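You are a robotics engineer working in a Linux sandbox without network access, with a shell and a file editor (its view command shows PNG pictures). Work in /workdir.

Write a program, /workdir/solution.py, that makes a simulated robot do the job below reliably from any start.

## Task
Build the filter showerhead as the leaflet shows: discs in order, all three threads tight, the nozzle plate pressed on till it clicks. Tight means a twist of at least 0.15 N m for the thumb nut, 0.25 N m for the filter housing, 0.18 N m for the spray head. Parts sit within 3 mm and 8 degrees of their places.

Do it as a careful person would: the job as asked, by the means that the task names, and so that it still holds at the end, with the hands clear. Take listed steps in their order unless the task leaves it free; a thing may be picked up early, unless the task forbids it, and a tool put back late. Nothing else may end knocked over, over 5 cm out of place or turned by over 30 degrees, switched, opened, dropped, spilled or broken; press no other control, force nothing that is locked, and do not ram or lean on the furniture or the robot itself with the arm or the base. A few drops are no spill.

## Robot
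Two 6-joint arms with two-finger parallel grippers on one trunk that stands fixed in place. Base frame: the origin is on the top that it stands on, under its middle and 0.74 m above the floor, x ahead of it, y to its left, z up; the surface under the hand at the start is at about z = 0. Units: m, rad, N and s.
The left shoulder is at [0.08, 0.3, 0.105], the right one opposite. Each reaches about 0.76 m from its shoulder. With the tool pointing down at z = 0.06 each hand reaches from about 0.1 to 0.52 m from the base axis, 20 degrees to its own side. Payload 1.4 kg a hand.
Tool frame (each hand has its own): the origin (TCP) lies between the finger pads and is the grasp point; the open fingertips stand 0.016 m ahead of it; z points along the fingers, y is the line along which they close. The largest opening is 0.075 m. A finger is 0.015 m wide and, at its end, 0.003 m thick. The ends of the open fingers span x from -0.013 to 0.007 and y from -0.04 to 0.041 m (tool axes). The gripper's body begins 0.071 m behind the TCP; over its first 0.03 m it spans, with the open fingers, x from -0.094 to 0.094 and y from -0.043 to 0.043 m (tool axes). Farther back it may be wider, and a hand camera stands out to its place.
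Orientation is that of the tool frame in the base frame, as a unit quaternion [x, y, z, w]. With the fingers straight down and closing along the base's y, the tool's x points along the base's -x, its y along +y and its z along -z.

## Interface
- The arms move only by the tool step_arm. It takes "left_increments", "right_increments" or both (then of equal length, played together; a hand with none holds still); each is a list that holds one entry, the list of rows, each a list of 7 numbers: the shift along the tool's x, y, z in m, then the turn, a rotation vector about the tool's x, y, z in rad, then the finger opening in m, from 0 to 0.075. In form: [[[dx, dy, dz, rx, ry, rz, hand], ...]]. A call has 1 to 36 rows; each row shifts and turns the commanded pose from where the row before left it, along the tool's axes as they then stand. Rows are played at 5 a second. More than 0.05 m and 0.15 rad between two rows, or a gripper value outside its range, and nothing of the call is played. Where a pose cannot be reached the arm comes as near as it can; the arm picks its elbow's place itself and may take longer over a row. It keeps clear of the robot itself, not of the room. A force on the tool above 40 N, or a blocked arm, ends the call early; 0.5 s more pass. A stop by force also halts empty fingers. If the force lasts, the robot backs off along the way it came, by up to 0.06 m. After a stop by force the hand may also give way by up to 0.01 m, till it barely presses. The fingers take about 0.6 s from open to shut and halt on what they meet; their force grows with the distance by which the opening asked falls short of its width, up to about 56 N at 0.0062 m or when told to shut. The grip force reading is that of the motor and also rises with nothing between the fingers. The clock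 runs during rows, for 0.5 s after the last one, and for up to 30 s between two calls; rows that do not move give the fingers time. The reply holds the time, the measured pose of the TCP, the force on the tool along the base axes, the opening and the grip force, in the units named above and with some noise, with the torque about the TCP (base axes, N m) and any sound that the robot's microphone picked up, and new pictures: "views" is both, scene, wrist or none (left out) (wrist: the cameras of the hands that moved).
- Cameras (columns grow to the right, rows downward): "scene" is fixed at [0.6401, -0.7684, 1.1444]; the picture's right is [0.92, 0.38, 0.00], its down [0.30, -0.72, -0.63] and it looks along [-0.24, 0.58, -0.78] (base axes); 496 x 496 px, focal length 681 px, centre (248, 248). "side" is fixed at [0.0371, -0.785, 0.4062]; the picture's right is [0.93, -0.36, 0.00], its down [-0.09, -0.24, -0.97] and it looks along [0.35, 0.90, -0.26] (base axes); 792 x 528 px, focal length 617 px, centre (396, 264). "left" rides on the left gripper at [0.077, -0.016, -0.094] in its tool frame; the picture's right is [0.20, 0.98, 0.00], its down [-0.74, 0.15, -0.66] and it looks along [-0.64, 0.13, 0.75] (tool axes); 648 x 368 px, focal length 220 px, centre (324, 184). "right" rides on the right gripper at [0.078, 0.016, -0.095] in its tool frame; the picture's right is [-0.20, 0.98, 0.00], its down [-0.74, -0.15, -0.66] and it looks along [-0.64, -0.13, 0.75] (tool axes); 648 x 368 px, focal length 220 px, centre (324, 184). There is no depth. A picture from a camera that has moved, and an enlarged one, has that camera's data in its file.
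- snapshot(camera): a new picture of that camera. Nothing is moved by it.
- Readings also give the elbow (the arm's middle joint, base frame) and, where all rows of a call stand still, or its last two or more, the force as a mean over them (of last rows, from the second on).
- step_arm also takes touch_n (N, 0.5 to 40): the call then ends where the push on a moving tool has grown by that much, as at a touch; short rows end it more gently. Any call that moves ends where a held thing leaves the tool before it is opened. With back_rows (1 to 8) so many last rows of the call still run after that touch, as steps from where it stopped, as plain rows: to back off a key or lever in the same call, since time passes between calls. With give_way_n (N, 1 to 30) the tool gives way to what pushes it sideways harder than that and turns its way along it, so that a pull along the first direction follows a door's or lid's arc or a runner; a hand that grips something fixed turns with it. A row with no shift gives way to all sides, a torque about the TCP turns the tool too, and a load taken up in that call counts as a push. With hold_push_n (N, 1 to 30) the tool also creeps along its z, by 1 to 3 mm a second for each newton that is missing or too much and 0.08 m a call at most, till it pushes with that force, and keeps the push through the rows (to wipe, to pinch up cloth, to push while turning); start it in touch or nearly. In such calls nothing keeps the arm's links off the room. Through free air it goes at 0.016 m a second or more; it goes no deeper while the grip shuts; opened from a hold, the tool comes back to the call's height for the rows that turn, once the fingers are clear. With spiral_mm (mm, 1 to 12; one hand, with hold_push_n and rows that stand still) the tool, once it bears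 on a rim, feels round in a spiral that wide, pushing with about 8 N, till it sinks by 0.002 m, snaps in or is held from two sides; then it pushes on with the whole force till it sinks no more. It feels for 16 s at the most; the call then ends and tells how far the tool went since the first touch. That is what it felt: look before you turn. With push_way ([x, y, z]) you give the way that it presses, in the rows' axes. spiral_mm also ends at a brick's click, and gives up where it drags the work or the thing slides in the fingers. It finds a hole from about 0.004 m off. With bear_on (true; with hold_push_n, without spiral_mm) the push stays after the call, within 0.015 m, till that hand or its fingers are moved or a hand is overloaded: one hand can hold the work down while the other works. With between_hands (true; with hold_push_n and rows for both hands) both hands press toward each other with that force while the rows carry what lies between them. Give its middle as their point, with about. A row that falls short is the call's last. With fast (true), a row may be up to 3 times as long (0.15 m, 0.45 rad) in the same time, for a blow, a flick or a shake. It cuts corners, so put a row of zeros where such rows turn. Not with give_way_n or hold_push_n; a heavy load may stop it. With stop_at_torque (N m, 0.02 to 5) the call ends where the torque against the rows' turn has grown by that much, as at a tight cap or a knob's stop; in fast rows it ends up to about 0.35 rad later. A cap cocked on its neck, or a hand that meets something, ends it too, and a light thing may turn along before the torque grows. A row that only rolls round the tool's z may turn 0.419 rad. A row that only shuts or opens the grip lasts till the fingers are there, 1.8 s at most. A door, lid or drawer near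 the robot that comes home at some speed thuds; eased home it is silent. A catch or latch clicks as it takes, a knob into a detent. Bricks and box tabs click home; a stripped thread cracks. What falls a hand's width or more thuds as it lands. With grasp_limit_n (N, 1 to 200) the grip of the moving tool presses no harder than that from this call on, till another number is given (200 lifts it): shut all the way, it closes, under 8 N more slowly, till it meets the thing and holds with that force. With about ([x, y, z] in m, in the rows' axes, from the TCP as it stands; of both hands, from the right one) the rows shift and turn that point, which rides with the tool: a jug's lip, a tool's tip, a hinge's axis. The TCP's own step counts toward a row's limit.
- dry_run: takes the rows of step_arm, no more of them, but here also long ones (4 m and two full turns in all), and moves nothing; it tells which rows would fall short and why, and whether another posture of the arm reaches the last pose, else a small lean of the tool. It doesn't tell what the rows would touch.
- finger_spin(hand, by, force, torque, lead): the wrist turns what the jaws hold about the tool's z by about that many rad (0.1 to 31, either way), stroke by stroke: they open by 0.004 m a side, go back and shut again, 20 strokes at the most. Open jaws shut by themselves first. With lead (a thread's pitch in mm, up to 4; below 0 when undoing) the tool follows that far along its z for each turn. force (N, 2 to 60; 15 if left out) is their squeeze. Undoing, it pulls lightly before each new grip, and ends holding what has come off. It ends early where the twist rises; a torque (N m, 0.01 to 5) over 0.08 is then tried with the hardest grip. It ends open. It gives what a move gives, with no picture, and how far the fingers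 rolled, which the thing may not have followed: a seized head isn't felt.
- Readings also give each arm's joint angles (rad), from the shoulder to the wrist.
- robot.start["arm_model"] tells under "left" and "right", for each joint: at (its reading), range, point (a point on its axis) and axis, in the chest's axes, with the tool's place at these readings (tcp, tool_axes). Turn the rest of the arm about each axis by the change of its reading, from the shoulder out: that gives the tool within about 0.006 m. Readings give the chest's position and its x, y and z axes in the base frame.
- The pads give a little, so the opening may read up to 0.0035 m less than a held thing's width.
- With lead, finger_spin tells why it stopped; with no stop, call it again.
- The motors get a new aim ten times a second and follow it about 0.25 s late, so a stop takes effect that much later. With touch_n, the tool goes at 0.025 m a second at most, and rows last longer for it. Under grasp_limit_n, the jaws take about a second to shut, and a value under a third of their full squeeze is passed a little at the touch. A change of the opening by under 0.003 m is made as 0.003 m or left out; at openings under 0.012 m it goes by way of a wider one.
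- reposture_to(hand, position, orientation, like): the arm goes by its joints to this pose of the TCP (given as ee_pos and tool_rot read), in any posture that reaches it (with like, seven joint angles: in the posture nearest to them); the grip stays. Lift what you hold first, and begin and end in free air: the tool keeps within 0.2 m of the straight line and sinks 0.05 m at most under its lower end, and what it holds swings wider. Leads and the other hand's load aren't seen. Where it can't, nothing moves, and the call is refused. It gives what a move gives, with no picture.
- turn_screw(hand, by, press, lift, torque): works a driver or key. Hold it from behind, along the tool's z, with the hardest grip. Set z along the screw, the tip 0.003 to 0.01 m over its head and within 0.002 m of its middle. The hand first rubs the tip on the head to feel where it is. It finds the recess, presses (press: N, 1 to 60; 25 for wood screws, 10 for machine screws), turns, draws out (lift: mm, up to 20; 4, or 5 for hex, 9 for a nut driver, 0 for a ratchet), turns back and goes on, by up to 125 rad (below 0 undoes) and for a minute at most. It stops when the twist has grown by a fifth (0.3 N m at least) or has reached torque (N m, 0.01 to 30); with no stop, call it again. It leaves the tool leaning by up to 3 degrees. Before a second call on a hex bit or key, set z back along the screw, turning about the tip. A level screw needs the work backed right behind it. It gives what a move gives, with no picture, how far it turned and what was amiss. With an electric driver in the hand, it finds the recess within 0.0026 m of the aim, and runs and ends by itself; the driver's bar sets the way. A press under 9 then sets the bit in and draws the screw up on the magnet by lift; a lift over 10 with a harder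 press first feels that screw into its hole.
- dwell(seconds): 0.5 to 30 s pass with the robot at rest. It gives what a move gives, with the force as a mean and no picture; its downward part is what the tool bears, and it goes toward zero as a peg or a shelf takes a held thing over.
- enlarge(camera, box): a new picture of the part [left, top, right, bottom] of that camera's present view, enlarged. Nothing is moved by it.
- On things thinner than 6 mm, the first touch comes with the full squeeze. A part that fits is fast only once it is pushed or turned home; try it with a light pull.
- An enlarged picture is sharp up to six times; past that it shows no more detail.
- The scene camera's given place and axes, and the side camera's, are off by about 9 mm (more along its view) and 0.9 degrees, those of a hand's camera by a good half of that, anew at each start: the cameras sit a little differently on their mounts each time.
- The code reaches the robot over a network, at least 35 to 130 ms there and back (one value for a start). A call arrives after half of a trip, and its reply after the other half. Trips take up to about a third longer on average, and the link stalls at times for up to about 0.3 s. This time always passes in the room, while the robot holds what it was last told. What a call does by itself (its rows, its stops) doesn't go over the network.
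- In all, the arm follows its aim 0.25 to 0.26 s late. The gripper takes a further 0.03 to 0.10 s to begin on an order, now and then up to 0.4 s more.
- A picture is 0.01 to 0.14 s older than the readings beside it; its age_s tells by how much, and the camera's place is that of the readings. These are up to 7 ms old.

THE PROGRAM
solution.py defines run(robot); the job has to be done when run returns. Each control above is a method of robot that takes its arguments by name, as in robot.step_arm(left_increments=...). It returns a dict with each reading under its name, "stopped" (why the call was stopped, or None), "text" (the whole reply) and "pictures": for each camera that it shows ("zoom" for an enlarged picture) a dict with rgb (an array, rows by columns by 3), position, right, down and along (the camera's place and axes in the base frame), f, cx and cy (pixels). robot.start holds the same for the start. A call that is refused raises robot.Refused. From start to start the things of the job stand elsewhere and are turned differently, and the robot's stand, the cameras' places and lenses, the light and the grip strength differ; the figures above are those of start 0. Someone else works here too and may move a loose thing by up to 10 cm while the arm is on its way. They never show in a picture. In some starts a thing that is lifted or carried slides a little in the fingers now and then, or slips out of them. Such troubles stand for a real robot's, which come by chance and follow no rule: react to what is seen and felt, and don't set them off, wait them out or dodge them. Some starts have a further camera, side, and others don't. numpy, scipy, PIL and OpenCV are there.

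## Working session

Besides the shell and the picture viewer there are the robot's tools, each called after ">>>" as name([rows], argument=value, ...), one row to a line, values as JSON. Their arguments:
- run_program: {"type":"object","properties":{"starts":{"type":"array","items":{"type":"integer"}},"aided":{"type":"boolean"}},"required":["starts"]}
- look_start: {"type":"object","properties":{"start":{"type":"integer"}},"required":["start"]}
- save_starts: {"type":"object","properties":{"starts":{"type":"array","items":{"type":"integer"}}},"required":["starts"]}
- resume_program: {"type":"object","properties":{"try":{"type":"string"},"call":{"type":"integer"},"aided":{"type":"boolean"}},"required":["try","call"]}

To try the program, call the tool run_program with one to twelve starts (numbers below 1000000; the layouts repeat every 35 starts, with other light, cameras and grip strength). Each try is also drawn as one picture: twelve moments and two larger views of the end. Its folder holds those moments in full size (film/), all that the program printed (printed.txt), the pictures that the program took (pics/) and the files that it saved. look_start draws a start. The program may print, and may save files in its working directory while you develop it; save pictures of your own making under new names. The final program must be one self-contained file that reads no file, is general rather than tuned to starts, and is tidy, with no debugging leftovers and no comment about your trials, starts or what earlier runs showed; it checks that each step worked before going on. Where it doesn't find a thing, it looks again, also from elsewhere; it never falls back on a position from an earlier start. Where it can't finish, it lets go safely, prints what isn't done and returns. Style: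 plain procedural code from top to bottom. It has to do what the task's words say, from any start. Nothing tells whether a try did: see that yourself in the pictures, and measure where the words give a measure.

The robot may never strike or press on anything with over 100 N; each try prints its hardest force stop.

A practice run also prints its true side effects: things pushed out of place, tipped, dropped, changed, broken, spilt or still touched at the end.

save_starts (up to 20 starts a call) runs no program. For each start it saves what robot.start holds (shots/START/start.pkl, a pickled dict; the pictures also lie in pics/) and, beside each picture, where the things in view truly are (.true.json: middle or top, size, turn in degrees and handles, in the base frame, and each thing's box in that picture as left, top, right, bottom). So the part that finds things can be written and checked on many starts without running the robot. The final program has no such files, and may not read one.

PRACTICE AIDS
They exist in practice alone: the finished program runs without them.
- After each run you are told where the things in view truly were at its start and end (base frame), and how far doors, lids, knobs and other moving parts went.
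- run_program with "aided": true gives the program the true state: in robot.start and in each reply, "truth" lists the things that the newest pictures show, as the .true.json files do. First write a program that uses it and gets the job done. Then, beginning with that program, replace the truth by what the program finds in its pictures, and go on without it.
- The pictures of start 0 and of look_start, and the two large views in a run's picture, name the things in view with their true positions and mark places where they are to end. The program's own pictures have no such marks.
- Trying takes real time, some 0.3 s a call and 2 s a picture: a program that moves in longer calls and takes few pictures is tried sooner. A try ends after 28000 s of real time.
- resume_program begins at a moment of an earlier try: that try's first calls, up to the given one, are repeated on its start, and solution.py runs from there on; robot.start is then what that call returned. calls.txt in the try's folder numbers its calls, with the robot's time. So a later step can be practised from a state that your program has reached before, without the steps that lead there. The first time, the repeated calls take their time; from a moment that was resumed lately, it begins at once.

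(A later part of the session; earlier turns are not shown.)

```bash
cd /workdir && cat src/j_take.py
```

```text
# ---------------------------------------------------------------- taking a part

def fitting(entry, lands, seat, tips, beyond, grip, tilts):
    return {"entry": entry / 1000, "lands": lands / 1000, "seat": seat / 1000, "tips": tips / 1000, "beyond": beyond / 1000,
            "grip": grip, "tilts": np.radians(tilts)}


# The parts in the leaflet's order. Heights (mm) of a part's foot where it meets the tower, where it is let go and where it ends up;
# how far the fingertips stand over its foot and beyond its middle; the grip in N; the tilts of the hand that suit it.
PARTS = {
    "seal": fitting(74, 79, 60, 1.3, 0, 12, (48, 45, 42)),
    "first mesh": fitting(168, 74, 74, 1.2, 0.5, 15, (42,)),
    "copper disc": fitting(168, 82, 82, 1.5, 1, 15, (38, 42)),
    "calcium disc": fitting(168, 95, 95, 1.5, 1, 15, (34, 38, 30, 42)),
    "carbon disc": fitting(168, 108, 108, 1.5, 1, 15, (34, 38, 30, 42)),
    "clay disc": fitting(168, 121, 121, 1.5, 1, 15, (34, 38, 30, 42)),
    "zeolite disc": fitting(168, 134, 134, 1.5, 1, 15, (34, 38, 30, 42)),
    "second mesh": fitting(168, 147, 147, 1.2, 0.5, 15, (34, 38, 30, 42)),
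    "thumb nut": fitting(168, 164, 155, 3.5, 1.5, 30, (38, 42, 34, 30)),
    "housing": fitting(155, 70.7, 65.2, 70, 10, 200, (60, 66, 72, 78, 84, 90)),
    "flow limiter": fitting(196, 187, 185, 11.5, 1, 10, (42, 46, 38, 34, 30)),
    "washer": fitting(205, 208, 196.2, 1, 0, 3, (42, 46, 50, 38, 34, 30)),
    "spray head": fitting(201, 188, 183, 39, 4, 200, (50, 55, 45, 60, 40)),
    "nozzle plate": fitting(245, 238.2, 236.7, 1.5, 1, 15, (42, 38, 34)),
}
# For each thread: the twist (N m) that is asked for, that at which running it down ends, the opening between strokes and the grip (N).
THREADS = {"thumb nut": (0.15, 0.22, 0.039, 200), "housing": (0.25, 0.28, WIDE, 30), "spray head": (0.18, 0.22, WIDE, 30)}
# For each rubber ring: its colour, the opening of the fingers that push it home, and their force (N).
RINGS = {"seal": ("ruby", 0.0515, 9), "washer": ("soot", 0.0152, 3)}
# How far the axis of a long part is from upright when it lies on its side.
LYING = {"housing": np.pi / 2, "flow limiter": np.pi / 2, "spray head": 1.27}
# The part that a part may be mistaken for from afar, as the two differ mainly in height.
TWINS = {"first mesh": "calcium disc", "calcium disc": "second mesh"}
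PITCH = 0.0016
CORNER = np.array([0.007, 0, 0.016])
HEADINGS = np.radians(np.arange(-180, 180, 6))


def size_of(name):
    """The radius and height of a part."""
    return KINDS[name][1][:, :2].max(0)


def span_of(name):
    """The width of what the fingers close on, and how far its middle lies beside the part's: the seal is taken by its wall."""
    inner, outer = KINDS[name][1][0, 0], size_of(name)[0]
    return (outer - inner, (outer + inner) / 2) if name == "seal" else (2 * outer, 0)


def gap_for(name):
    return min(WIDE, span_of(name)[0] + (0.01 if name == "seal" else 0.016))


def tower_at(height):
    return np.array([*things["stand"]["p"][:2], height])


def hold_pose(name, p, axis, heading, tilt):
    """The tool pose that holds a part whose foot is at p; a tilt of over half a turn comes at it from its foot.

    The seal overhangs its rails, so there the fingers reach under it; they grip higher where the camera would meet the table."""
    tips = -0.001 if name == "seal" and 0.012 < p[2] < 0.025 and axis[2] > 0.93 else PARTS[name]["tips"]
    if tilt > np.pi:
        p, axis, tilt, tips = p + size_of(name)[1] * axis, -axis, tilt - np.pi, 0.006
    if axis[2] > 0.99:
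        tips = max(tips, min(0.022 + 0.078 * np.sin(tilt) - 0.121 * np.cos(tilt) - p[2], 0.6 * size_of(name)[1]))
    axes, way = frame(axis) @ tool_axes(heading, tilt), 1 if tilt > -0.5 else -1
    beyond = way * (PARTS[name]["beyond"] + 0.008 * (way * tilt - np.clip(way * tilt, 0.5, 1.05)))
    return p + apply(frame(axis) @ turn(2, heading), [beyond, span_of(name)[1], tips - 0.012 * min(np.sin(tilt), 0)]) - axes @ CORNER, axes


def ways_up(hand, p):
    """Points on a long and on a short way up from the table; far out, they slant toward the arm."""
    out = (p - foot(hand))[..., None, :] * [1, 1, 0]
    slant = np.clip((norm(out)[..., None] - 0.52) / 0.1, 0, 1) * unit(out)
    way = np.c_[[0, 0.02, 0.045, 0.075]] * UP - np.c_[[0, 0, 0.012, 0.03]] * slant
    return p[..., None, None, :] + np.stack([way, 0.55 * way], -3)


def way_costs(hand, name, p, axes):
    return awkwardness(hand, ways_up(hand, p), axes[..., None, None, :, :], obstacles(name), gap_for(name)) + [0, 0.5]


def way_up(hand, name, p, axes):
    return ways_up(hand, p)[way_costs(hand, name, p, axes).argmin()]


def clear_height(name):
    """The height of a part's foot at which it is well above the tower."""
    return max(PARTS[name]["entry"], 0.168) + 0.02


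def around_tower(name):
    """The obstacles for a hand that works on the tower."""
    posts = obstacles(name)
    return posts[(norm(posts[:, :2] - tower_at(0)[:2]) > 0.01) | (posts[:, 4] > 0)]


def heading_costs(hand, name, p, axes, gap):
    """How awkward each heading is for going down the tower; the tool poses are those for height 0."""
    heights = np.linspace(PARTS[name]["seat"], clear_height(name), 4)
    cost = awkwardness(hand, p[:, None] + heights[:, None] * UP, axes[:, None], around_tower(name), gap)
    return cost + 0.2 * abs((HEADINGS - bearing(hand, tower_at(0)) + np.pi) % (2 * np.pi) - np.pi)


def best_at_tower(hand, name, tilt):
    """How awkward it is to put a part on the tower with this hand and tilt, and the best heading for it."""
    cost = heading_costs(hand, name, *hold_pose(name, tower_at(0), UP, HEADINGS, tilt), gap_for(name))
    return cost.min(), HEADINGS[cost.argmin()]


def best_on_table(hand, thing, tilt):
    """How awkward it is to take a thing where it lies with this hand and tilt, and the best heading for it.

    The washer is squeezed across the flats of its square post, so that the fingertips do not catch the corners."""
    name = thing["name"]
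    p, axes = hold_pose(name, thing["p"], thing["axis"], HEADINGS, tilt)
    level = abs(axes[:, 2, 1]) < 0.4
    p, axes, headings = p[level], axes[level], HEADINGS[level]
    cost = way_costs(hand, name, p, axes).min(-1) + 4 * abs(axes[:, 2, 1]) + 0.2 * (tilt < 0)
    cost += 0.4 * out_of_sight(name, middle_of(thing), camera_at(hand, p + 0.02 * UP, axes)[0])
    cost += 0.05 * (1 + unit(axes[:, :2, 0]) @ unit(thing["p"] - foot(hand))[:2])
    cost += 0.15 * (norm((p - axes @ LINKS[5] - foot(hand))[:, :2]) < 0.17)
    cost += sum(0.3 * np.maximum(np.cos(headings - heading), 0) ** 4 for part, heading in tried if part == name)
    if name == "washer" and thing["p"][2] > 0.014 and thing["axis"][2] > 0.93:
        cost += 1.5 * np.sin(2 * (headings - things["board"]["yaw"])) ** 2
    return cost.min(), headings[cost.argmin()]


def choose_grasp(thing, uses):
    """The cost, hand, tilt and heading of the best way to take a thing, among uses given as cost, hand and tilt."""
    best = np.inf, None, None, None
    for use, hand, tilt in sorted(uses):
        if use < best[0]:
            cost, heading = best_on_table(hand, thing, tilt)
            best = (use + cost, hand, tilt, heading) if use + cost < best[0] else best
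    return best


def uses_at_tower(name):
    """The cost, hand and tilt of each way to hold a part at the tower; one that has toppled is taken more from its side."""
    tilts = np.r_[PARTS[name]["tilts"], np.radians([66, 74, 82, 90] if things[name]["axis"][2] < 0.7 and name != "housing" else [])]
    return [(best_at_tower(hand, name, tilt)[0] + 0.03 * rank, hand, tilt) for hand in SIDE for rank, tilt in enumerate(tilts)]


def resting(name, place, lean, yaw):
    """A part with its middle over a place, leaning toward a yaw."""
    thing, axis = thing_at(name, np.zeros(6)), turn(2, yaw) @ turn(1, lean) @ UP
    height = ground(place) - (thing["shape"][:, :2] @ [-np.sin(lean), np.cos(lean)]).min()
    thing.update(p=np.r_[place[:2] - axis[:2] * size_of(name)[1] / 2, height], axis=axis)
    return dict(thing, play=(0.005, 0.002, thing["play"][2] or 0.15 * (lean > 0)))


def free_places(name, lean):
    """A part as it would lie at various free places of the table."""
    places = np.stack(np.meshgrid(np.arange(0.2, 0.56, 0.02), np.arange(-0.36, 0.37, 0.02)), -1).reshape(-1, 2)
    room, laid = beside(places, obstacles(name)).min(1) - max(size_of(name) * [1, 0.5]), []
    around = np.c_[places, np.zeros(len(places))][:, None] + hoop(35, 0)
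    room[share(state["views"], "odd", around).mean(-1) > 0.45] = 0
    while room.max() > 0.015 and len(laid) < 200:
        place = places[room.argmax()]
        room[norm(places - place) < (0.09 if lean else 0.07)] = 0
        laid += [resting(name, place, lean, yaw) for yaw in np.radians(np.arange(0, 360, 30) if lean else [0])]
    return laid


def choose_shift(thing, uses):
    """The cost, hand, tilt and heading of the best way to move a thing to an easier place, and the thing as it will lie there.

    A long one that stands on its top is tipped just far enough to settle on its side."""
    lean, tilts = 0, np.r_[-28, -20:41:10, 44, 47, 50, 52]
    if thing["name"] in LYING and thing["axis"][2] < 0.7:
        lean, tilts = (1.78, [224, 227, 230]) if thing["axis"][2] < -0.7 else (LYING[thing["name"]], np.r_[60:131:10, -110:-39:10])
    elif thing["axis"][2] < -0.7:
        lean, tilts = np.pi, 180 + tilts[tilts > 0]
    picks = sorted((*best_on_table(hand, thing, tilt), hand, tilt) for hand in SIDE for tilt in np.radians(tilts))[:4]
    best = np.inf, None, None, None, None
    for laid in free_places(thing["name"], lean):
        cost, hand, tilt, _ = choose_grasp(laid, [(cost, hand, tilt) for cost, _, hand, tilt in picks])
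        if cost < best[0]:
            cost += min(choose_grasp(laid, [use for use in uses if use[0] + cost < best[0]])[0], 5)
        if cost < best[0]:
            best = cost, hand, tilt, best_on_table(hand, thing, tilt)[1], laid
    return best


def best_fit(guesses, views, reach, clear=0.55):
    """The guess that fits the views best once it is refined, and how sure that is; a clear fit ends the search."""
    sure = []
    while len(sure) < len(guesses) and max(sure, default=0) < clear:
        guess = guesses[len(sure)]
        fits = [refine([guess], views, (reach, min(reach, 3), 1.5, 0.7))[0]]
        fits += [refine([dict(guess)], [view], (min(reach, 3), 1.5, 0.7))[0] for view in views if len(views) > 1]
        sure.append(max(np.mean(sorted(fits)[-2:]), max(fits) - 0.2) - 0.02 * bool(sure))
    return guesses[np.argmax(sure)], max(sure)


def seen_closely(hand, thing, reach, least):
    """The thing, or its twin, as a close look from this hand shows it; None if it is not within reach (mm) of its place."""
    size, twin = size_of(thing["name"]), TWINS.get(thing["name"])
    view = close_up(hand, middle_of(thing), max(size * [1, 0.5]) + reach / 1000)
    guesses = [dict(thing, play=(reach / 2000, 0.003, thing["play"][2]))]
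    guesses += [dict(guesses[0], p=thing["p"] + farther * unit(thing["p"] - view["p"]), axis=UP if thing["axis"][2] > 0.97 else thing["axis"])
                for farther in (-reach / 2000, 0, reach / 2000)]
    seen, sure = best_fit(guesses, [view], reach)
    if twin:
        other = dict(seen, name=twin, shape=KINDS[twin][1], p=seen["p"] + (size - size_of(twin))[1] * seen["axis"])
        other, fits = best_fit([other], [view], 3)
        seen, sure = (other, fits) if fits > sure + 0.1 else (seen, sure)
    trace("look", view, [seen], f"{seen['name']} {sure:.2f} {np.round((seen['p'] - thing['p']) * 1000, 1)} {np.round(seen['axis'], 2)}", [thing])  # dev
    return seen if sure > least else None


def holding(hand, name):
    span = span_of(name)[0]
    return (span / 5 if name in RINGS else span - 0.007) < width(hand) < span + 0.003


def grip(hand, name, force):
    """Closes the fingers on a part and tells whether they hold it."""
    fingers(hand, 0, force)
    send(hand, still(hand, 3))
    return holding(hand, name)


def keep_in_hand(hand, thing):
    """Notes how a thing sits in a hand."""
    p, axes = pose(hand)
    held.clear()
    held.update(thing, hand=hand, p=(thing["p"] - p) @ axes, axis=thing["axis"] @ axes)
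    radius, height = size_of(thing["name"])
    load[hand] = [(*(held["p"] + along * held["axis"]), radius) for along in np.linspace(min(radius, height / 2), max(height - radius, height / 2), 3)]


def in_hand(hand):
    p, axes = pose(hand)
    thing = dict(held, p=p + axes @ held["p"], axis=axes @ held["axis"])
    return dict(thing, dent=axes[:, 1] * max(0.96 - width(hand) / span_of("washer")[0], 0)) if held["name"] == "washer" else thing


def let_go(hand):
    load[hand] = ()
    fingers(hand, gap_for(held["name"]), step=0.0031)


def lift(hand, way, axes):
    """Takes the hand up from the table along a way."""
    corners = [pose(hand)] + [(point, axes) for point in way[1:2] if point[2] > pose(hand)[0][2]] + [(way[-1], axes)]
    follow(hand, np.vstack([joints_for(hand, *line(a, b, 0.012)) for a, b in zip(corners, corners[1:])]))


def take(name, hand, tilt, heading, least):
    """Picks a part up if its outline fits at least so well at its place and the hand has room; looks for it if it is not there."""
    fingers(hand, gap_for(name))
    p, axes = hold_pose(name, things[name]["p"], things[name]["axis"], heading, tilt)
    way = way_up(hand, name, p, axes) - p
    travel(hand, joints_for(hand, p + way[-1], axes))
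    for reach in (12, 5):
        thing = seen_closely(hand, things[name], reach, least)
        if not thing:
            lift(hand, p + way, axes)
            return find_again(name, middle_of(things[name]))
        if thing["name"] != name:
            note(dict(things[thing["name"]], name=name, shape=KINDS[name][1]))
        note(thing)
        if thing["name"] != name or np.isinf(way_costs(hand, name, *hold_pose(name, thing["p"], thing["axis"], heading, tilt)).min()):
            return lift(hand, p + way, axes)
        p, axes = hold_pose(name, thing["p"], thing["axis"], heading, tilt)
        if reach > 5:
            near = p + (size_of(name)[1] * abs(thing["axis"][2]) / 4 + 0.018) * UP
            glide(hand, near + 0.002 * UP, axes, 0.01)
            settle(hand, near, axes, 0.001, 4)
    sink(hand, p, axes, 0.009)
    say("  at", np.round((pose(hand)[0] - p) * 1000, 1))  # dev
    gripped = grip(hand, name, PARTS[name]["grip"])
    say("  grip", status(hand))  # dev
    at, turned = pose(hand)
    keep_in_hand(hand, dict(thing, p=thing["p"] - ((middle_of(thing) - at) @ turned[:, 1] + span_of(name)[1]) * turned[:, 1]))
    if not gripped:
        let_go(hand)
    lift(hand, p + way, axes)
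    if not (gripped and holding(hand, name)):
        let_go(hand)
        find_again(name, middle_of(thing))


def carry_pose(hand, goal, axes=None, axis=UP):
    """The tool pose, with about these axes, at which the held part has its foot at the goal and this axis."""
    axes = pose(hand)[1] if axes is None else axes
    lean = np.cross(axes @ held["axis"], axis)
    axes = rot(unit(lean) * np.arcsin(norm(lean))) @ axes
    return goal - axes @ held["p"], axes


def lay_down(hand, laid, tilt):
    """Puts the held part on the table, to lie as given."""
    axes = hold_pose(laid["name"], laid["p"], laid["axis"], best_on_table(hand, laid, tilt)[1], tilt)[1]
    p, axes = carry_pose(hand, laid["p"], axes, laid["axis"])
    way = way_up(hand, laid["name"], p, axes) - p
    travel(hand, joints_for(hand, p + way[-1], axes))
    glide(hand, p + 0.015 * UP, axes)
    sink(hand, p - 0.002 * UP, axes, 0.009)
    let_go(hand)
    note(laid)
    lift(hand, p + way, axes)


def put_aside(hand):
    """Lays the held part on the handiest free place of the table."""
    tilt = np.arctan2(-held["axis"][0], -held["axis"][2])
    places = free_places(held["name"], LYING.get(held["name"], 0) * (abs(tilt) > 1.1 or held["name"] == "housing"))
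    ways = [(best_on_table(hand, laid, tilt - less)[0] + 5 * less, less, laid) for laid in places for less in np.arange(0, 0.9, 0.15)]
    cost, less, laid = min(ways, key=lambda way: way[0], default=(np.inf, 0, None))
    if np.isinf(cost):
        raise Trouble(f"there is no place to lay the {held['name']} down")
    held["axis"] = turn(1, -less) @ held["axis"]
    lay_down(hand, laid, tilt - less)


def hand_over(giver):
    """Passes a part that is held from its foot to the other hand, which takes it crosswise from its top, high over the table."""
    taker, name = OTHER[giver], held["name"]
    across = tool_axes(SIDE[taker] * np.pi / 2, np.pi / 2)
    travel(giver, joints_for(giver, *carry_pose(giver, np.array([0.3, 0.015 * SIDE[giver], 0.42]), across, across[:, 2])))
    thing = in_hand(giver)
    fingers(taker, WIDE)
    travel(taker, joints_for(taker, *hold_pose(name, thing["p"] + 0.065 * thing["axis"], thing["axis"], np.pi / 2, 0)))
    for short, reach in ((0.03, 15), (0, 5)):
        thing = seen_closely(taker, dict(thing, play=(0, 0, 0.1)), reach, 0.4)
        if not thing:
            glide(taker, pose(taker)[0] + 0.05 * across[:, 2], pose(taker)[1])
            raise Trouble(f"the {name} is not seen in the fingers")
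        settle(taker, *hold_pose(name, thing["p"] + short * thing["axis"], thing["axis"], np.pi / 2, 0), 0.001, 4)
    keeper = taker if grip(taker, name, PARTS[name]["grip"]) else giver
    let_go(OTHER[keeper])
    keep_in_hand(keeper, thing)
    p, axes = pose(OTHER[keeper])
    glide(OTHER[keeper], p - 0.08 * axes[:, 2], axes)
    travel(OTHER[keeper], REST)
    return keeper


def roll_out(name):
    """Rolls a part that lies too close to something toward the open table, with the shut fingertips on its top; tells whether it could."""
    middle, radius, across = middle_of(things[name]), size_of(name)[0], unit(np.cross(things[name]["axis"], UP))
    out = max((across, -across), key=lambda way: beside(middle + 0.05 * way, obstacles(name)).min())
    tips = middle + np.c_[[-0.012, -0.012, 0.05, 0.06]] * out + (radius + np.c_[[0.03, -0.006, -0.004, 0.03]]) * UP
    axes = np.vstack([tool_axes(HEADINGS, tilt) for tilt in (0.3, 0.7, 1.05)])
    p = tips - (axes @ CORNER)[:, None]
    costs = {hand: awkwardness(hand, p, axes[:, None], obstacles(name), 0) + 0.2 * axes[:, :, 2] @ out for hand in SIDE}
    hand = min(SIDE, key=lambda hand: costs[hand].min())
    k = costs[hand].argmin()
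    say("  roll", hand, costs[hand][k], axes[k, :, 2], out)  # dev
    if np.isinf(costs[hand][k]):
        return False
    fingers(hand, 0)
    travel(hand, joints_for(hand, p[k, 0], axes[k]))
    sink(hand, p[k, 1], axes[k])
    for point in p[k, 2:]:
        glide(hand, point, axes[k], 0.004)
    find_again(name, middle + 0.04 * out)
    return True


def suspects(name, views, middle, reach, earlier, cleared):
    """The few places, other than the cleared ones, where the views are likeliest to show a part that has fallen or been moved."""
    (radius, height), plain, found = size_of(name), [blanked(view, name) for view in views], []
    posts = np.vstack([obstacles(name, *["board", "stand", *RINGS] * int(height < 0.03)), [post(foot(hand) * [0.3, 1, 1], 0.12, 1) for hand in SIDE]])
    for kind in [kind for kind in MARKS if kind.startswith(KINDS[name][0])] + ["chrome"] * (name == "spray head"):
        marks = MARKS[kind][0][0][0, 2]
        for drop in {marks - min(level, height, marks) for level in (marks, radius + 0.001)}:
            for pose, like in candidates(kind, plain, middle, reach, posts, drop, earlier):
                found.append((like + (refine([thing_at(name, pose)], views, (5, 3, 2, 1))[0] - 0.3 if name == "housing" else 0), *pose[:2]))
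    places = []
    for like, *place in sorted(found, reverse=True):
        if like > 0.25 and all(norm(other - place) > 0.025 for other in places + cleared):
            places.append(np.array(place))
            if len(places) < 4: say("  sighted", round(like, 2), np.round(places[-1] * 1000))  # dev
    return places[:3]


def reversed_ends(thing, views):
    """Whether a part's top is at the other end from where its outline put it.

    The plate's top shows its nozzles. Of a part on its edge with two like faces, the one away from the robot counts as the top."""
    name, middle, axis = thing["name"], middle_of(thing), thing["axis"]
    if name != "nozzle plate":
        return name not in LYING and axis[2] < 0.2 and axis @ (middle - foot("left" if middle[1] > 0 else "right")) < 0
    view = max(views, key=lambda view: abs(unit(view["p"] - middle) @ axis))
    facing = np.sign((view["p"] - middle) @ axis)
    face = middle + np.vstack([hoop(radius, 6 * facing, 24) for radius in (5, 7, 9)]) @ frame(axis).T
    say("  nozzles", share([view], "edge", face[None]).mean().round(2))  # dev
    return (share([view], "edge", face[None]).mean() > 0.13) != (facing > 0)


def lying_at(name, place, views):
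    """A part as close views show it lying near a place, upright or toppled, and how sure that is."""
    leans = {"housing": [90, 0, 50, 70, 110, 130], "flow limiter": [0, 90], "spray head": [0, 73, 180, 150, 110]}.get(name, [0, 15, 32, 55, 88])
    ways = [resting(name, place, lean, yaw) for lean in np.radians(leans) for yaw in steps(0, 2 * np.pi, 0.27 / (np.sin(lean) + 0.01))]
    reach = min(0.008 + size_of(name).max() / 2, 0.028)
    plain = [filtered(view, RINGS[name][0]) for view in views] if name in RINGS else views
    ways = [slid(way, plain, reach) for way in ways]
    ways = ways[:1] + sorted(ways[1:], key=lambda way: -way["sure"])[:6]
    thing, sure = best_fit([slid(way, plain, reach / 3) for way in ways], views, 100 * reach, 0.7)
    if reversed_ends(thing, views):
        thing.update(p=thing["p"] + size_of(name)[1] * thing["axis"], axis=-thing["axis"])
    lowest = thing["p"][2] + (thing["shape"][:, :2] @ [-norm(thing["axis"][:2]), thing["axis"][2]]).min()
    return dict(thing, p=thing["p"] - min(lowest, 0) * UP), sure


def plausible(thing, views):
    """Whether a part that seems to lie there is no other known part, and shows its colour if it has one."""
    name, middle = thing["name"], middle_of(thing)
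    body = middle + hoop(500 * (thing["shape"][0, 0] + size_of(name)[0]), 0, 24) @ frame(thing["axis"]).T
    colour = {"washer": "black", "housing": None, "spray head": None}.get(name, MARKS[KINDS[name][0]][0][1])
    return all(norm(middle_of(things[other]) - middle) > 0.012 for other in PARTS if other not in (name, *RINGS)) and (
        not colour or share(views, colour, body[None]).mean() > 0.15)


def looks_at(name, place, distance, radius):
    """Pictures from two sides, as far as the arms get there, of a place where a part may be."""
    views = []
    for hand in sorted(SIDE, key=lambda hand: norm(place - foot(hand))):
        for swing in (-0.7, 0.7):
            if len(views) < 2 and look_at(hand, place, 0.2, distance, swing, -0.25, [post(place, 0.04, 0.065)], name):
                views.append(close_up(hand, place, radius))
        travel(hand, REST)
    return views


def find_again(name, place):
    """Looks for a part near a place, then all over the table, makes sure of it from close by and notes how it lies."""
    cleared = []
    for swing, earlier in ((None, state["views"]), (0, state["views"]), (-0.15, state["views"]), (0.1, [])):
        if swing is None:
            views = looks_at(name, place * [1, 1, 0], 0.3, 1)
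            places = suspects(name, views, place, 0.22, earlier, []) if views else []
            places += [place[:2]] * all(norm(other - place[:2]) > 0.015 for other in places + [tower_at(0)[:2]])
        else:
            places = suspects(name, sweep("left", swing) + sweep("right", swing), TABLE, 0.62, earlier, cleared)
            cleared += places
        for there in places:
            close = looks_at(name, middle_of(resting(name, there, LYING.get(name, 0), 0)), 0.16, max(size_of(name) * [1, 0.5]) + 0.025)
            thing, sure = lying_at(name, there, close) if close else (None, 0)
            for k, view in enumerate(close): trace("again", view, [thing], f"{name} {sure:.2f}", n=k)  # dev
            if close: say("  found", round(sure, 2), np.round(middle_of(thing) * 1000), thing["axis"].round(2))  # dev
            if sure > (0.27 if name == "housing" else 0.4) and plausible(thing, close):
                return note(thing)
    raise Missing(f"the {name} is nowhere to be seen")


def fetch(name):
    """Takes a part in a way that suits the tower, first moving it or turning it over if need be; gives the hand and its tilt."""
    bearable = 0.6
    for count in range(8):
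        upside_down = name not in LYING and things[name]["axis"][2] < -0.7
        uses = [(tilt, hand, np.pi + tilt) for hand in SIDE for tilt in (0.02, 0.17, 0.34)] if upside_down else uses_at_tower(name)
        cost, hand, tilt, heading = choose_grasp(things[name], uses)
        shift, laid = choose_shift(things[name], uses) if cost > bearable else (np.inf,), None
        say(name, hand, round(cost, 2), "shift", shift[:2])  # dev
        if shift[0] + 0.2 < cost:
            cost, hand, tilt, heading, laid = shift
        if np.isinf(cost):
            if name == "housing" and abs(things[name]["axis"][2]) < 0.2 and roll_out(name):
                continue
            raise Trouble(f"neither hand can take the {name}")
        travel(OTHER[hand], REST)
        say("  take", np.degrees([tilt, heading]).round(), np.round(things[name]["p"] * 1000), np.round(things[name]["axis"], 2))  # dev
        take(name, hand, tilt, heading, (0.38 if name == "housing" else 0.44) - min(0.06 * count, 0.14))
        if not len(load[hand]):
            tried.append((name, heading))
        elif laid:
            lay_down(hand, laid, tilt)
            travel(hand, REST)
            bearable = 3
        elif upside_down:
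            put_aside(hand_over(hand))
        else:
            return hand, tilt
    raise Trouble(f"the {name} could not be picked up")
```

```bash
cd /workdir && cat src/a_arm.py src/b_move.py src/c_plan.py
```

```text
from functools import partial

import cv2
import numpy as np
from scipy.optimize import least_squares, linear_sum_assignment
from scipy.spatial.distance import cdist
from scipy.spatial.transform import Rotation

SIDE = {"left": 1, "right": -1}
OTHER = {"left": "right", "right": "left"}
UP = np.array([0.0, 0.0, 1.0])
TABLE = np.array([0.35, 0.05, 0.0])
WIDE = 0.075

# The six joints of an arm: their ranges, their stiffness, the lag that friction gives them, and a raised resting posture.
LOW = np.array([-2.1, -0.9, 0.42, -1.536, -1.536, -2.059])
HIGH = np.array([2.1, 2.059, 3.054, 1.536, 1.536, 2.059])
STIFF = np.array([80, 80, 80, 10, 10, 10])
LAG = np.array([0.004, 0.012, 0.012, 0.011, 0.006, 0.006])
REST = np.array([0.0, -0.55, 1.75, 1.3, 0.0, 0.0])
AXES = (2, 1, 1, 1, 0, 2)
LINKS = np.array([[0.02, 0, 0], [0, 0, 0.264], [-0.06, 0, 0.245], [0, 0, 0.074], [0, 0, 0], [0.044, 0, 0.1663]])
MAST = np.array([(0, 0, 0.01, 0.05), (0, 0, 0.033, 0.05)] + [(-0.3 * max(z - 0.1, 0), 0, z, 0.04) for z in np.arange(0.06, 0.7, 0.04)])

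# What makes an arm differ from its readings: joint zeros, joint sag per N m, shift and turn of its foot,
# shift and turn of its camera. The usual value and the spread of each.
ZERO, SAG, FOOT, LEAN, MOUNT, SKEW = slice(0, 6), slice(6, 12), slice(12, 15), slice(15, 18), slice(18, 21), slice(21, 24)
USUAL = np.r_[np.zeros(6), 0, 0.001, 0.002, 0.008, 0.027, 0, 0, 0, 0.008, 0, -0.008, 0, np.zeros(6)]
SPREAD = np.r_[0.015, 0.02, 0.02, 0.06, 0.035, 0.035, 1e-6, 0.0005, 0.001, 0.003, 0.008, 1e-6,
               [0.015] * 3, [0.009] * 3, [0.007] * 3, [0.008] * 3]

state = {}
errors = {}
aim = {}
opening = {}
load = {}
things = {}
held = {}
built = []
tried = []


class Trouble(Exception):
    """A step that did not work."""


class Missing(Trouble):
    """A part that was looked for everywhere in vain."""


# ---------------------------------------------------------------- geometry

def norm(v):
    return np.linalg.norm(v, axis=-1)


def unit(v):
    return v / (norm(v)[..., None] + 1e-12)


def steps(start, end, size):
    return np.linspace(start, end, int(abs(end - start) / size) + 2)[1:]


def rot(vector):
    return Rotation.from_rotvec(vector).as_matrix()


def rotvec(matrix):
    return Rotation.from_matrix(matrix).as_rotvec()


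def turn(axis, angle):
    """Turns about the x, y or z axis, for one angle or an array of them."""
    angle = np.asarray(angle, float)
    matrix = np.zeros(angle.shape + (3, 3))
    i, j = (axis + 1) % 3, (axis + 2) % 3
    matrix[..., axis, axis] = 1
    matrix[..., i, i] = matrix[..., j, j] = np.cos(angle)
    matrix[..., j, i] = np.sin(angle)
    matrix[..., i, j] = -np.sin(angle)
    return matrix


def apply(matrix, vector):
    return (matrix @ np.asarray(vector)[..., None])[..., 0]


def tool_axes(heading, tilt):
    """The fingers close level; they point down at tilt 0 and rise toward the heading."""
    return turn(2, heading) @ turn(1, np.pi - np.asarray(tilt))


def foot(hand):
    return np.array([0.06, 0.3 * SIDE[hand], 0.105])


def bearing(hand, point):
    way = point - foot(hand)
    return np.arctan2(way[1], way[0])


# ---------------------------------------------------------------- the arms

def chain(hand, q):
    """The places of the joints followed by the TCP, and the axes of each link."""
    points, frames = [np.broadcast_to(foot(hand), q.shape[:-1] + (3,))], [np.eye(3)]
    for j in range(6):
        frames.append(frames[-1] @ turn(AXES[j], q[..., j]))
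        points.append(points[-1] + frames[-1] @ LINKS[j])
    return points, frames[1:]


def forward(hand, q):
    points, frames = chain(hand, q)
    return points[6], frames[5]


def jacobian(hand, q):
    """How the TCP shifts and the tool turns with each joint, one row a joint."""
    points, frames = chain(hand, q)
    axes = np.array([frames[j][:, AXES[j]] for j in range(6)])
    return np.c_[np.cross(axes, points[6] - np.array(points[:6])), axes]


def inverse(hand, p, axes):
    """Joint angles for tool poses; the elbow comes out straight where they are too far."""
    wrist = p - axes @ LINKS[5] - foot(hand)
    swing = np.arctan2(wrist[..., 1], wrist[..., 0])
    local = turn(2, -swing) @ axes
    pitch = (np.arctan2(local[..., 0, 2], local[..., 2, 2]) + 1) % (2 * np.pi) - 1
    out = norm(wrist[..., :2]) - 0.02 - 0.074 * np.sin(pitch)
    up = wrist[..., 2] - 0.074 * np.cos(pitch)
    a, b = 0.264, norm(LINKS[2])
    bend = np.arccos(np.clip((out ** 2 + up ** 2 - a * a - b * b) / (2 * a * b), -1, 1))
    shoulder = np.arctan2(out, up) - np.arctan2(b * np.sin(bend), a + b * np.cos(bend))
    elbow = bend + np.arctan2(0.06, 0.245)
    return np.stack([swing, shoulder, elbow, pitch - shoulder - elbow, -np.arcsin(np.clip(local[..., 1, 2], -1, 1)),
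                     np.arctan2(local[..., 1, 0], local[..., 1, 1])], -1)


def weight_torque(hand, q):
    """The torque that the arm's own weight puts on each joint."""
    points, frames = chain(hand, q)
    masses = [(1, 1.47, (points[1] + points[2]) / 2), (2, 0.98, (points[2] + points[3]) / 2),
              (3, 0.47, (points[3] + points[4]) / 2), (5, 0.9, points[4] + 0.053 * frames[5][..., 2])]
    torque = np.zeros(q.shape)
    for j in range(1, 5):
        lever = sum(mass * (middle - points[j]) for link, mass, middle in masses if link >= j)
        axis = frames[j][..., AXES[j]]
        torque[..., j] = 9.81 * (lever[..., 0] * axis[..., 1] - lever[..., 1] * axis[..., 0])
    return torque


def true_joints(hand, q, e):
    return q + e[ZERO] + e[SAG] * weight_torque(hand, q)


def true_pose(hand, q, e=None):
    """Where the tool really is at these joint readings."""
    e = errors[hand] if e is None else e
    p, axes = forward(hand, true_joints(hand, q, e))
    lean = rot(e[LEAN])
    return foot(hand) + e[FOOT] + (p - foot(hand)) @ lean.T, lean @ axes


def joints_for(hand, p, axes):
    """The joint readings at which the tool really is at this pose."""
    e = errors[hand]
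    lean = rot(e[LEAN])
    q = inverse(hand, foot(hand) + (p - foot(hand) - e[FOOT]) @ lean, lean.T @ axes) - e[ZERO]
    return q - e[SAG] * weight_torque(hand, q)


def slack(q):
    """How far the joints are from the ends of their ranges, and the elbow from being stretched."""
    return np.minimum((q - LOW) * [1, 1, 0.5, 1, 1, 1], HIGH - q).min(-1)


def reading(hand, name):
    return np.array(state["reply"][f"{hand}_{name}"])


def joints(hand):
    j, s = reading(hand, "joint angles"), SIDE[hand]
    q = np.array([-s * j[0], j[1], j[3], j[4], -s * (j[5] - np.pi / 2), -s * j[6]])
    fine = inverse(hand, reading(hand, "ee_pos"), forward(hand, q)[1])
    return fine if np.abs(fine - q).max() < 0.01 else q


def pose(hand):
    return true_pose(hand, joints(hand))


def width(hand):
    return float(reading(hand, "gripper_width"))


# ---------------------------------------------------------------- moving

def command(name, **arguments):
    reply = getattr(state["robot"], name)(**arguments)
    if "left_ee_pos" in reply:
        state["reply"] = reply
    return reply


def rows_to(hand, p, axes, least=1):
    """Rows that take the commanded pose to this one, rounded as the robot rounds them."""
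    p0, axes0 = aim[hand]
    count = max(least, int(norm(p - p0) / 0.048) + 1, int(norm(rotvec(axes0.T @ axes)) / 0.145) + 1)
    rows = []
    for left in range(count, 0, -1):
        shift, spin = np.round((p - p0) @ axes0 / left, 4), np.round(rotvec(axes0.T @ axes) / left, 4)
        p0, axes0 = p0 + axes0 @ shift, axes0 @ rot(spin)
        rows.append([*shift.tolist(), *spin.tolist(), opening[hand]])
    aim[hand] = p0, axes0
    return rows


def still(hand, count):
    return [[0.0] * 6 + [opening[hand]]] * count


def rebase(hand):
    """Makes the commanded pose the measured one, so that it is known again."""
    aim[hand] = forward(hand, joints(hand))
    try:
        command("reposture_to", hand=hand, position=reading(hand, "ee_pos").tolist(),
                orientation=reading(hand, "tool_rot").tolist(), like=reading(hand, "joint angles").tolist())
    except state["robot"].Refused:
        pass


def send(hand, rows, **options):
    """Plays rows, as far as the arm keeps to them, and tells whether nothing stopped it."""
    for first in range(0, len(rows), 36):
        reply = command("step_arm", **{f"{hand}_increments": [rows[first:first + 36]]}, **options)
        if reply["stopped"] or "out of reach" in reply["text"]:
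            for each in SIDE:
                rebase(each)
            if len(load[hand]) and "left the tool" in reply["text"]:
                held["gone"] = True
                raise Trouble(f"the {held['name']} slipped out of the fingers")
            return not reply["stopped"]
    return True


def follow(hand, path, rest=0, push=0.0, **options):
    """Goes through these joint readings, one row each, leading every joint by its lag and bearing down with a push in N."""
    path = np.vstack([joints(hand), path])
    lead, rows = inverse(hand, *aim[hand]) - path[0], []
    for before, q, force in zip(path, path[1:], np.broadcast_to(push, len(path) - 1)):
        lead = np.clip(lead + 4 * (q - before), -LAG, LAG)
        rows += rows_to(hand, *forward(hand, q + lead - force * jacobian(hand, q)[:, 2] / STIFF))
    return send(hand, rows + still(hand, rest), **options)


def settle(hand, p, axes, tolerance=0.0005, tries=10):
    """Nudges the joints through their friction till the tool is at this pose; the last bit is left to the wrist."""
    goal, weights = joints_for(hand, p, axes), np.array([1, 1, 0.4])
    if norm(p - pose(hand)[0]) > 0.004 or np.abs(goal - joints(hand)).max() > 0.04:
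        glide(hand, p, axes, 0.004)
    for count in range(tries):
        q, (at, turned) = joints(hand), pose(hand)
        off, askew, allowed = (p - at) * weights, norm(rotvec(turned.T @ axes)), tolerance * (1 + count / tries)
        if norm(off) < allowed and askew < 0.02:
            return True
        wrist = jacobian(hand, q)[3:5, :3] * weights
        trim = np.linalg.lstsq(wrist.T, off, rcond=None)[0]
        miss = np.r_[0, 0, 0, trim, 0] if norm(off - trim @ wrist) < 0.8 * allowed and askew + norm(trim) < 0.02 else goal - q
        way = np.sign(miss) * (abs(miss) > 0.0007)
        lead = way * (np.maximum(way * (inverse(hand, *aim[hand]) - q), 0.7 * LAG) + abs(miss))
        if not send(hand, rows_to(hand, *forward(hand, q + np.clip(lead, -0.04, 0.04)), 3) + still(hand, 1)):
            break
    return False


def line(start, end, step):
    """Tool poses at even steps along a straight line."""
    spin = rotvec(start[1].T @ end[1])
    count = int(max(norm(end[0] - start[0]) / step, norm(spin) / (5 * step))) + 1
    part = np.arange(1, count + 1)[:, None] / count
    return start[0] + part * (end[0] - start[0]), start[1] @ rot(part * spin)


def glide(hand, p, axes, step=0.012, **options):
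    """Moves the tool along a straight line."""
    return follow(hand, joints_for(hand, *line(pose(hand), (p, axes), step)), **options)


def sink(hand, p, axes, depth=0.012):
    """Lowers the tool to a pose or onto what holds it up; over the last depth, each short move makes up for the one before."""
    left = np.clip(pose(hand)[0][2] - p[2] - 0.002, 0, depth)
    out = unit((p - foot(hand)) * [1, 1, 0])
    across = np.cross(UP, out)
    free, gaps = glide(hand, p + left * UP, axes, 0.003), []
    while free:
        off = p - pose(hand)[0]
        gaps.append(-off[2])
        if gaps[-1] < 0.0006 or (len(gaps) > 8 and gaps[-9] - gaps[-1] < 0.0015):
            break
        step = np.clip(min(left, gaps[-1]), 0.0008, 0.0015)
        left = min(left, gaps[-1]) - step
        shift = 0.6 * (off @ out) * out + (abs(off @ across) > 0.0005) * (off @ across) * across - step * UP
        free = send(hand, rows_to(hand, aim[hand][0] + shift, aim[hand][1]))
    state["gaps"] = np.round(np.array(gaps) * 1000, 1)  # dev


def fingers(hand, to, force=200, step=1.0):
    """Opens or shuts the fingers, by steps of at least the given size if there is one."""
    gaps = np.linspace(width(hand), to, int(abs(to - width(hand)) / step) + 1)[1:-1]
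    opening[hand] = round(float(to), 4)
    send(hand, [[0.0] * 6 + [round(gap, 4)] for gap in gaps.tolist()] + still(hand, 2), grasp_limit_n=force)


# ---------------------------------------------------------------- keeping clear of things

def hand_balls(hand, gap):
    """Balls (x, y, z, radius) that cover the fingers, the gripper and its camera, in tool axes."""
    balls = []
    for s in (1, -1):
        for z, xs, out, radius in ((0.011, (0.002, -0.008), 0.0, 0.005), (-0.005, (0.001, -0.018), 0.004, 0.007),
                                   (-0.025, (-0.002, -0.02, -0.035), 0.008, 0.01),
                                   (-0.048, (-0.005, -0.03, -0.055, -0.078, -0.095), 0.011, 0.014)):
            balls += [(x, s * (gap / 2 + out), z, radius) for x in xs]
        balls += [(0.002, s * (gap / 2 + out), z, radius) for out, z, radius in ((0.003, 0.002, 0.006), (0.006, -0.014, 0.008), (0.013, -0.036, 0.01), (0.019, -0.05, 0.011), (0.01, -0.064, 0.011))]
    balls += [(x, y, -0.076, 0.019) for x in (-0.012, -0.047, -0.083) for y in (-0.027, 0, 0.027)]
    balls += [(-0.044, 0, z, 0.036) for z in (-0.1, -0.135, -0.17)]
    balls += [(x, -0.14 * SIDE[hand] * (x + 0.044), -0.105, radius)
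              for x, radius in ((0, 0.013), (0.025, 0.013), (0.05, 0.013), (0.085, 0.016))]
    return np.array(balls)


def arm_balls(hand, q, gap, carried=()):
    """Middles and radii of balls that cover an arm (the first ten), its hand and what it carries."""
    points, frames = chain(hand, true_joints(hand, q, errors[hand]))
    knee = points[2] + frames[2] @ [-0.06, 0, 0.03]
    arm = [points[1] + part * (points[2] - points[1]) for part in (0.3, 0.55, 0.8, 1)]
    arm += [knee + part * (points[3] - knee) for part in (0, 0.25, 0.5, 0.75, 1)]
    arm.append(points[4] + frames[3] @ [-0.06, 0, 0])
    balls = np.vstack([hand_balls(hand, gap), *carried])
    middles = np.concatenate([np.stack(arm, -2), points[6][..., None, :] + balls[:, :3] @ np.swapaxes(frames[5], -1, -2)], -2)
    return foot(hand) + errors[hand][FOOT] + (middles - foot(hand)) @ rot(errors[hand][LEAN]).T, np.r_[[0.045] * 9, 0.04, balls[:, 3]]


def post(p, radius, top, half=(0, 0), yaw=0.0):
    """An obstacle: a rectangle on the table, widened by a radius, up to a height."""
    return p[0], p[1], radius, top, *half, np.cos(yaw), np.sin(yaw)


def beside(points, posts):
    """How far points lie beside each post, seen from above."""
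    x, y = points[..., None, 0] - posts[:, 0], points[..., None, 1] - posts[:, 1]
    along, across = abs(x * posts[:, 6] + y * posts[:, 7]) - posts[:, 4], abs(y * posts[:, 6] - x * posts[:, 7]) - posts[:, 5]
    return np.hypot(np.maximum(along, 0), np.maximum(across, 0)) + np.minimum(np.maximum(along, across), 0) - posts[:, 2]


def obstacles(*ignored):
    plates = [post(foot(hand) + errors[hand][FOOT], 0, 0.022, (0.038, 0.102)) for hand in SIDE] + [post(state["mast"][0], 0.052, 0.05)]
    return np.array(plates + [row for name, thing in things.items() if name not in ignored for row in thing["posts"]])


def rooms(hand, q, posts, gap, carried=(), floor=0.0):
    """The room between each ball of an arm and the floor, the posts and the robot; the fingertips may reach the floor.

    The arm must also be clear of the mast where its readings put it, or the robot will not go there."""
    middles, radii = arm_balls(hand, q, gap, carried)
    across = beside(middles, posts)
    above = middles[..., None, 2] - posts[:, 3]
    room = np.where((across > 0) & (above > 0), np.hypot(across, above), np.maximum(across, above)).min(-1)
    room = np.minimum(room, middles[..., 2] - floor + 0.01 * (radii < 0.009))
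    others, sizes = arm_balls(OTHER[hand], joints(OTHER[hand]), opening[OTHER[hand]], load[OTHER[hand]])
    fixed = np.vstack([np.c_[others, sizes + 0.012], state["mast"], [(*foot(OTHER[hand])[:2], z, 0.07) for z in (0.02, 0.09)]])
    room = np.minimum(room, (cdist(middles.reshape(-1, 3), fixed[:, :3]) - fixed[:, 3]).min(-1).reshape(room.shape))
    as_read = middles + (forward(hand, q)[0] - true_pose(hand, q)[0])[..., None, :]
    room = np.minimum(room, (cdist(as_read.reshape(-1, 3), MAST[:, :3]) - MAST[:, 3]).min(-1).reshape(room.shape))
    own = np.concatenate([middles[..., :3, :], np.broadcast_to(foot(hand) - [[0, 0, 0.08], [0, 0, 0.01]], q.shape[:-1] + (2, 3))], -2)
    room[..., 10:] = np.minimum(room[..., 10:], norm(middles[..., 10:, None, :] - own[..., None, :, :]).min(-1) - 0.06)
    return room - radii, radii < 0.009


def clearance(hand, q, posts, floor=0.0):
    return rooms(hand, q, posts, opening[hand], load[hand], floor)[0].min(-1)


def awkwardness(hand, p, axes, posts, gap):
    """How near joint ends and obstacles come along runs of tool poses: 0 if far, over 3 if very near, infinite if they are met."""
    q = joints_for(hand, p, np.broadcast_to(axes, p.shape + (3,)))
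    ease = np.zeros(p.shape[:-2] + (3,))
    ease[..., 0] = slack(q).min(-1) / 0.25
    able = ease[..., 0] > 0.04
    if able.any():
        room, tips = rooms(hand, q[able], posts, gap)
        ease[able, 1:] = np.c_[room[..., ~tips].min((-1, -2)) / 0.02, room[..., tips].min((-1, -2)) / 0.008 + 0.2]
    return np.where(ease.min(-1) > 0.04, (np.maximum(1 - ease, 0) ** 2).sum(-1) + 3 * (ease.min(-1) < 0.15), np.inf)


def route(a, b, room):
    """Joint postures from a to b with free straight moves between them; None if none is found."""
    ends = np.array([a, b])
    tight = room(ends) - 0.003

    def free(x, y):
        q = np.linspace(x, y, int(np.abs(y - x).max() / 0.04) + 3)
        need = np.minimum(0.025, (tight + 0.06 * np.abs(q[:, None] - ends).max(-1)).min(-1))
        return (room(q) > need).all()

    if free(a, b):
        return [a, b]
    dice, trees = np.random.RandomState(1), [[[a]], [[b]]]
    for count in range(900):
        tree, rest = trees[count % 2], trees[1 - count % 2]
        middle = a + (b - a) * dice.rand()
        wish = np.clip(middle + 0.4 * dice.rand() * (REST - middle) * [0, 1, 1, 1, 0, 0] + 0.4 * dice.randn(6), LOW + 0.08, HIGH - 0.08)
        branch = min(tree, key=lambda path: np.abs(path[-1] - wish).sum())
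        q = branch[-1] + (wish - branch[-1]) * min(1, dice.choice([0.2, 0.6]) / np.abs(wish - branch[-1]).max())
        if not free(branch[-1], q):
            continue
        tree.append(branch + [q])
        meeting = min(rest, key=lambda path: np.abs(path[-1] - q).sum())
        if free(meeting[-1], q):
            path = (tree[-1] + meeting[::-1])[::1 - 2 * (count % 2)]
            short, i = [a], 0
            while i < len(path) - 1:
                i = next(j for j in range(len(path) - 1, i, -1) if j == i + 1 or free(path[i], path[j]))
                short.append(path[i])
            return short
    return None


def travel(hand, q):
    """Takes an arm to a posture on a way that touches nothing."""
    for _ in range(3):
        if np.abs(joints(hand) - q).max() < 0.03 and abs(width(hand) - opening[hand]) * (not len(load[hand])) < 0.003:
            return
        posts = obstacles(*[held["name"]] if len(load[hand]) else [])
        corners = route(joints(hand), q, lambda x: clearance(hand, x, posts, 0.05))
        if corners is None:
            raise Trouble(f"no free way for the {hand} arm")
        path = []
        for a, b in zip(corners, corners[1:]):
            p, axes = forward(hand, np.linspace(a, b, 11))
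            spin = norm(rotvec(np.swapaxes(axes[:-1], 1, 2) @ axes[1:])).max()
            count = int(10 * max(norm(np.diff(p, axis=0)).max() / 0.038, spin / 0.12, np.abs(b - a).max() / 1.5)) + 1
            part = np.r_[0.4, np.arange(1, count), count - 0.4, count] / count if count > 1 else np.array([0.5, 1])
            path += list(a + part[:, None] * (b - a))
        if follow(hand, path, rest=1) and np.abs(joints(hand) - q).max() < 0.05:
            return
        rebase(hand)
    raise Trouble(f"the {hand} arm was stopped on its way")
```

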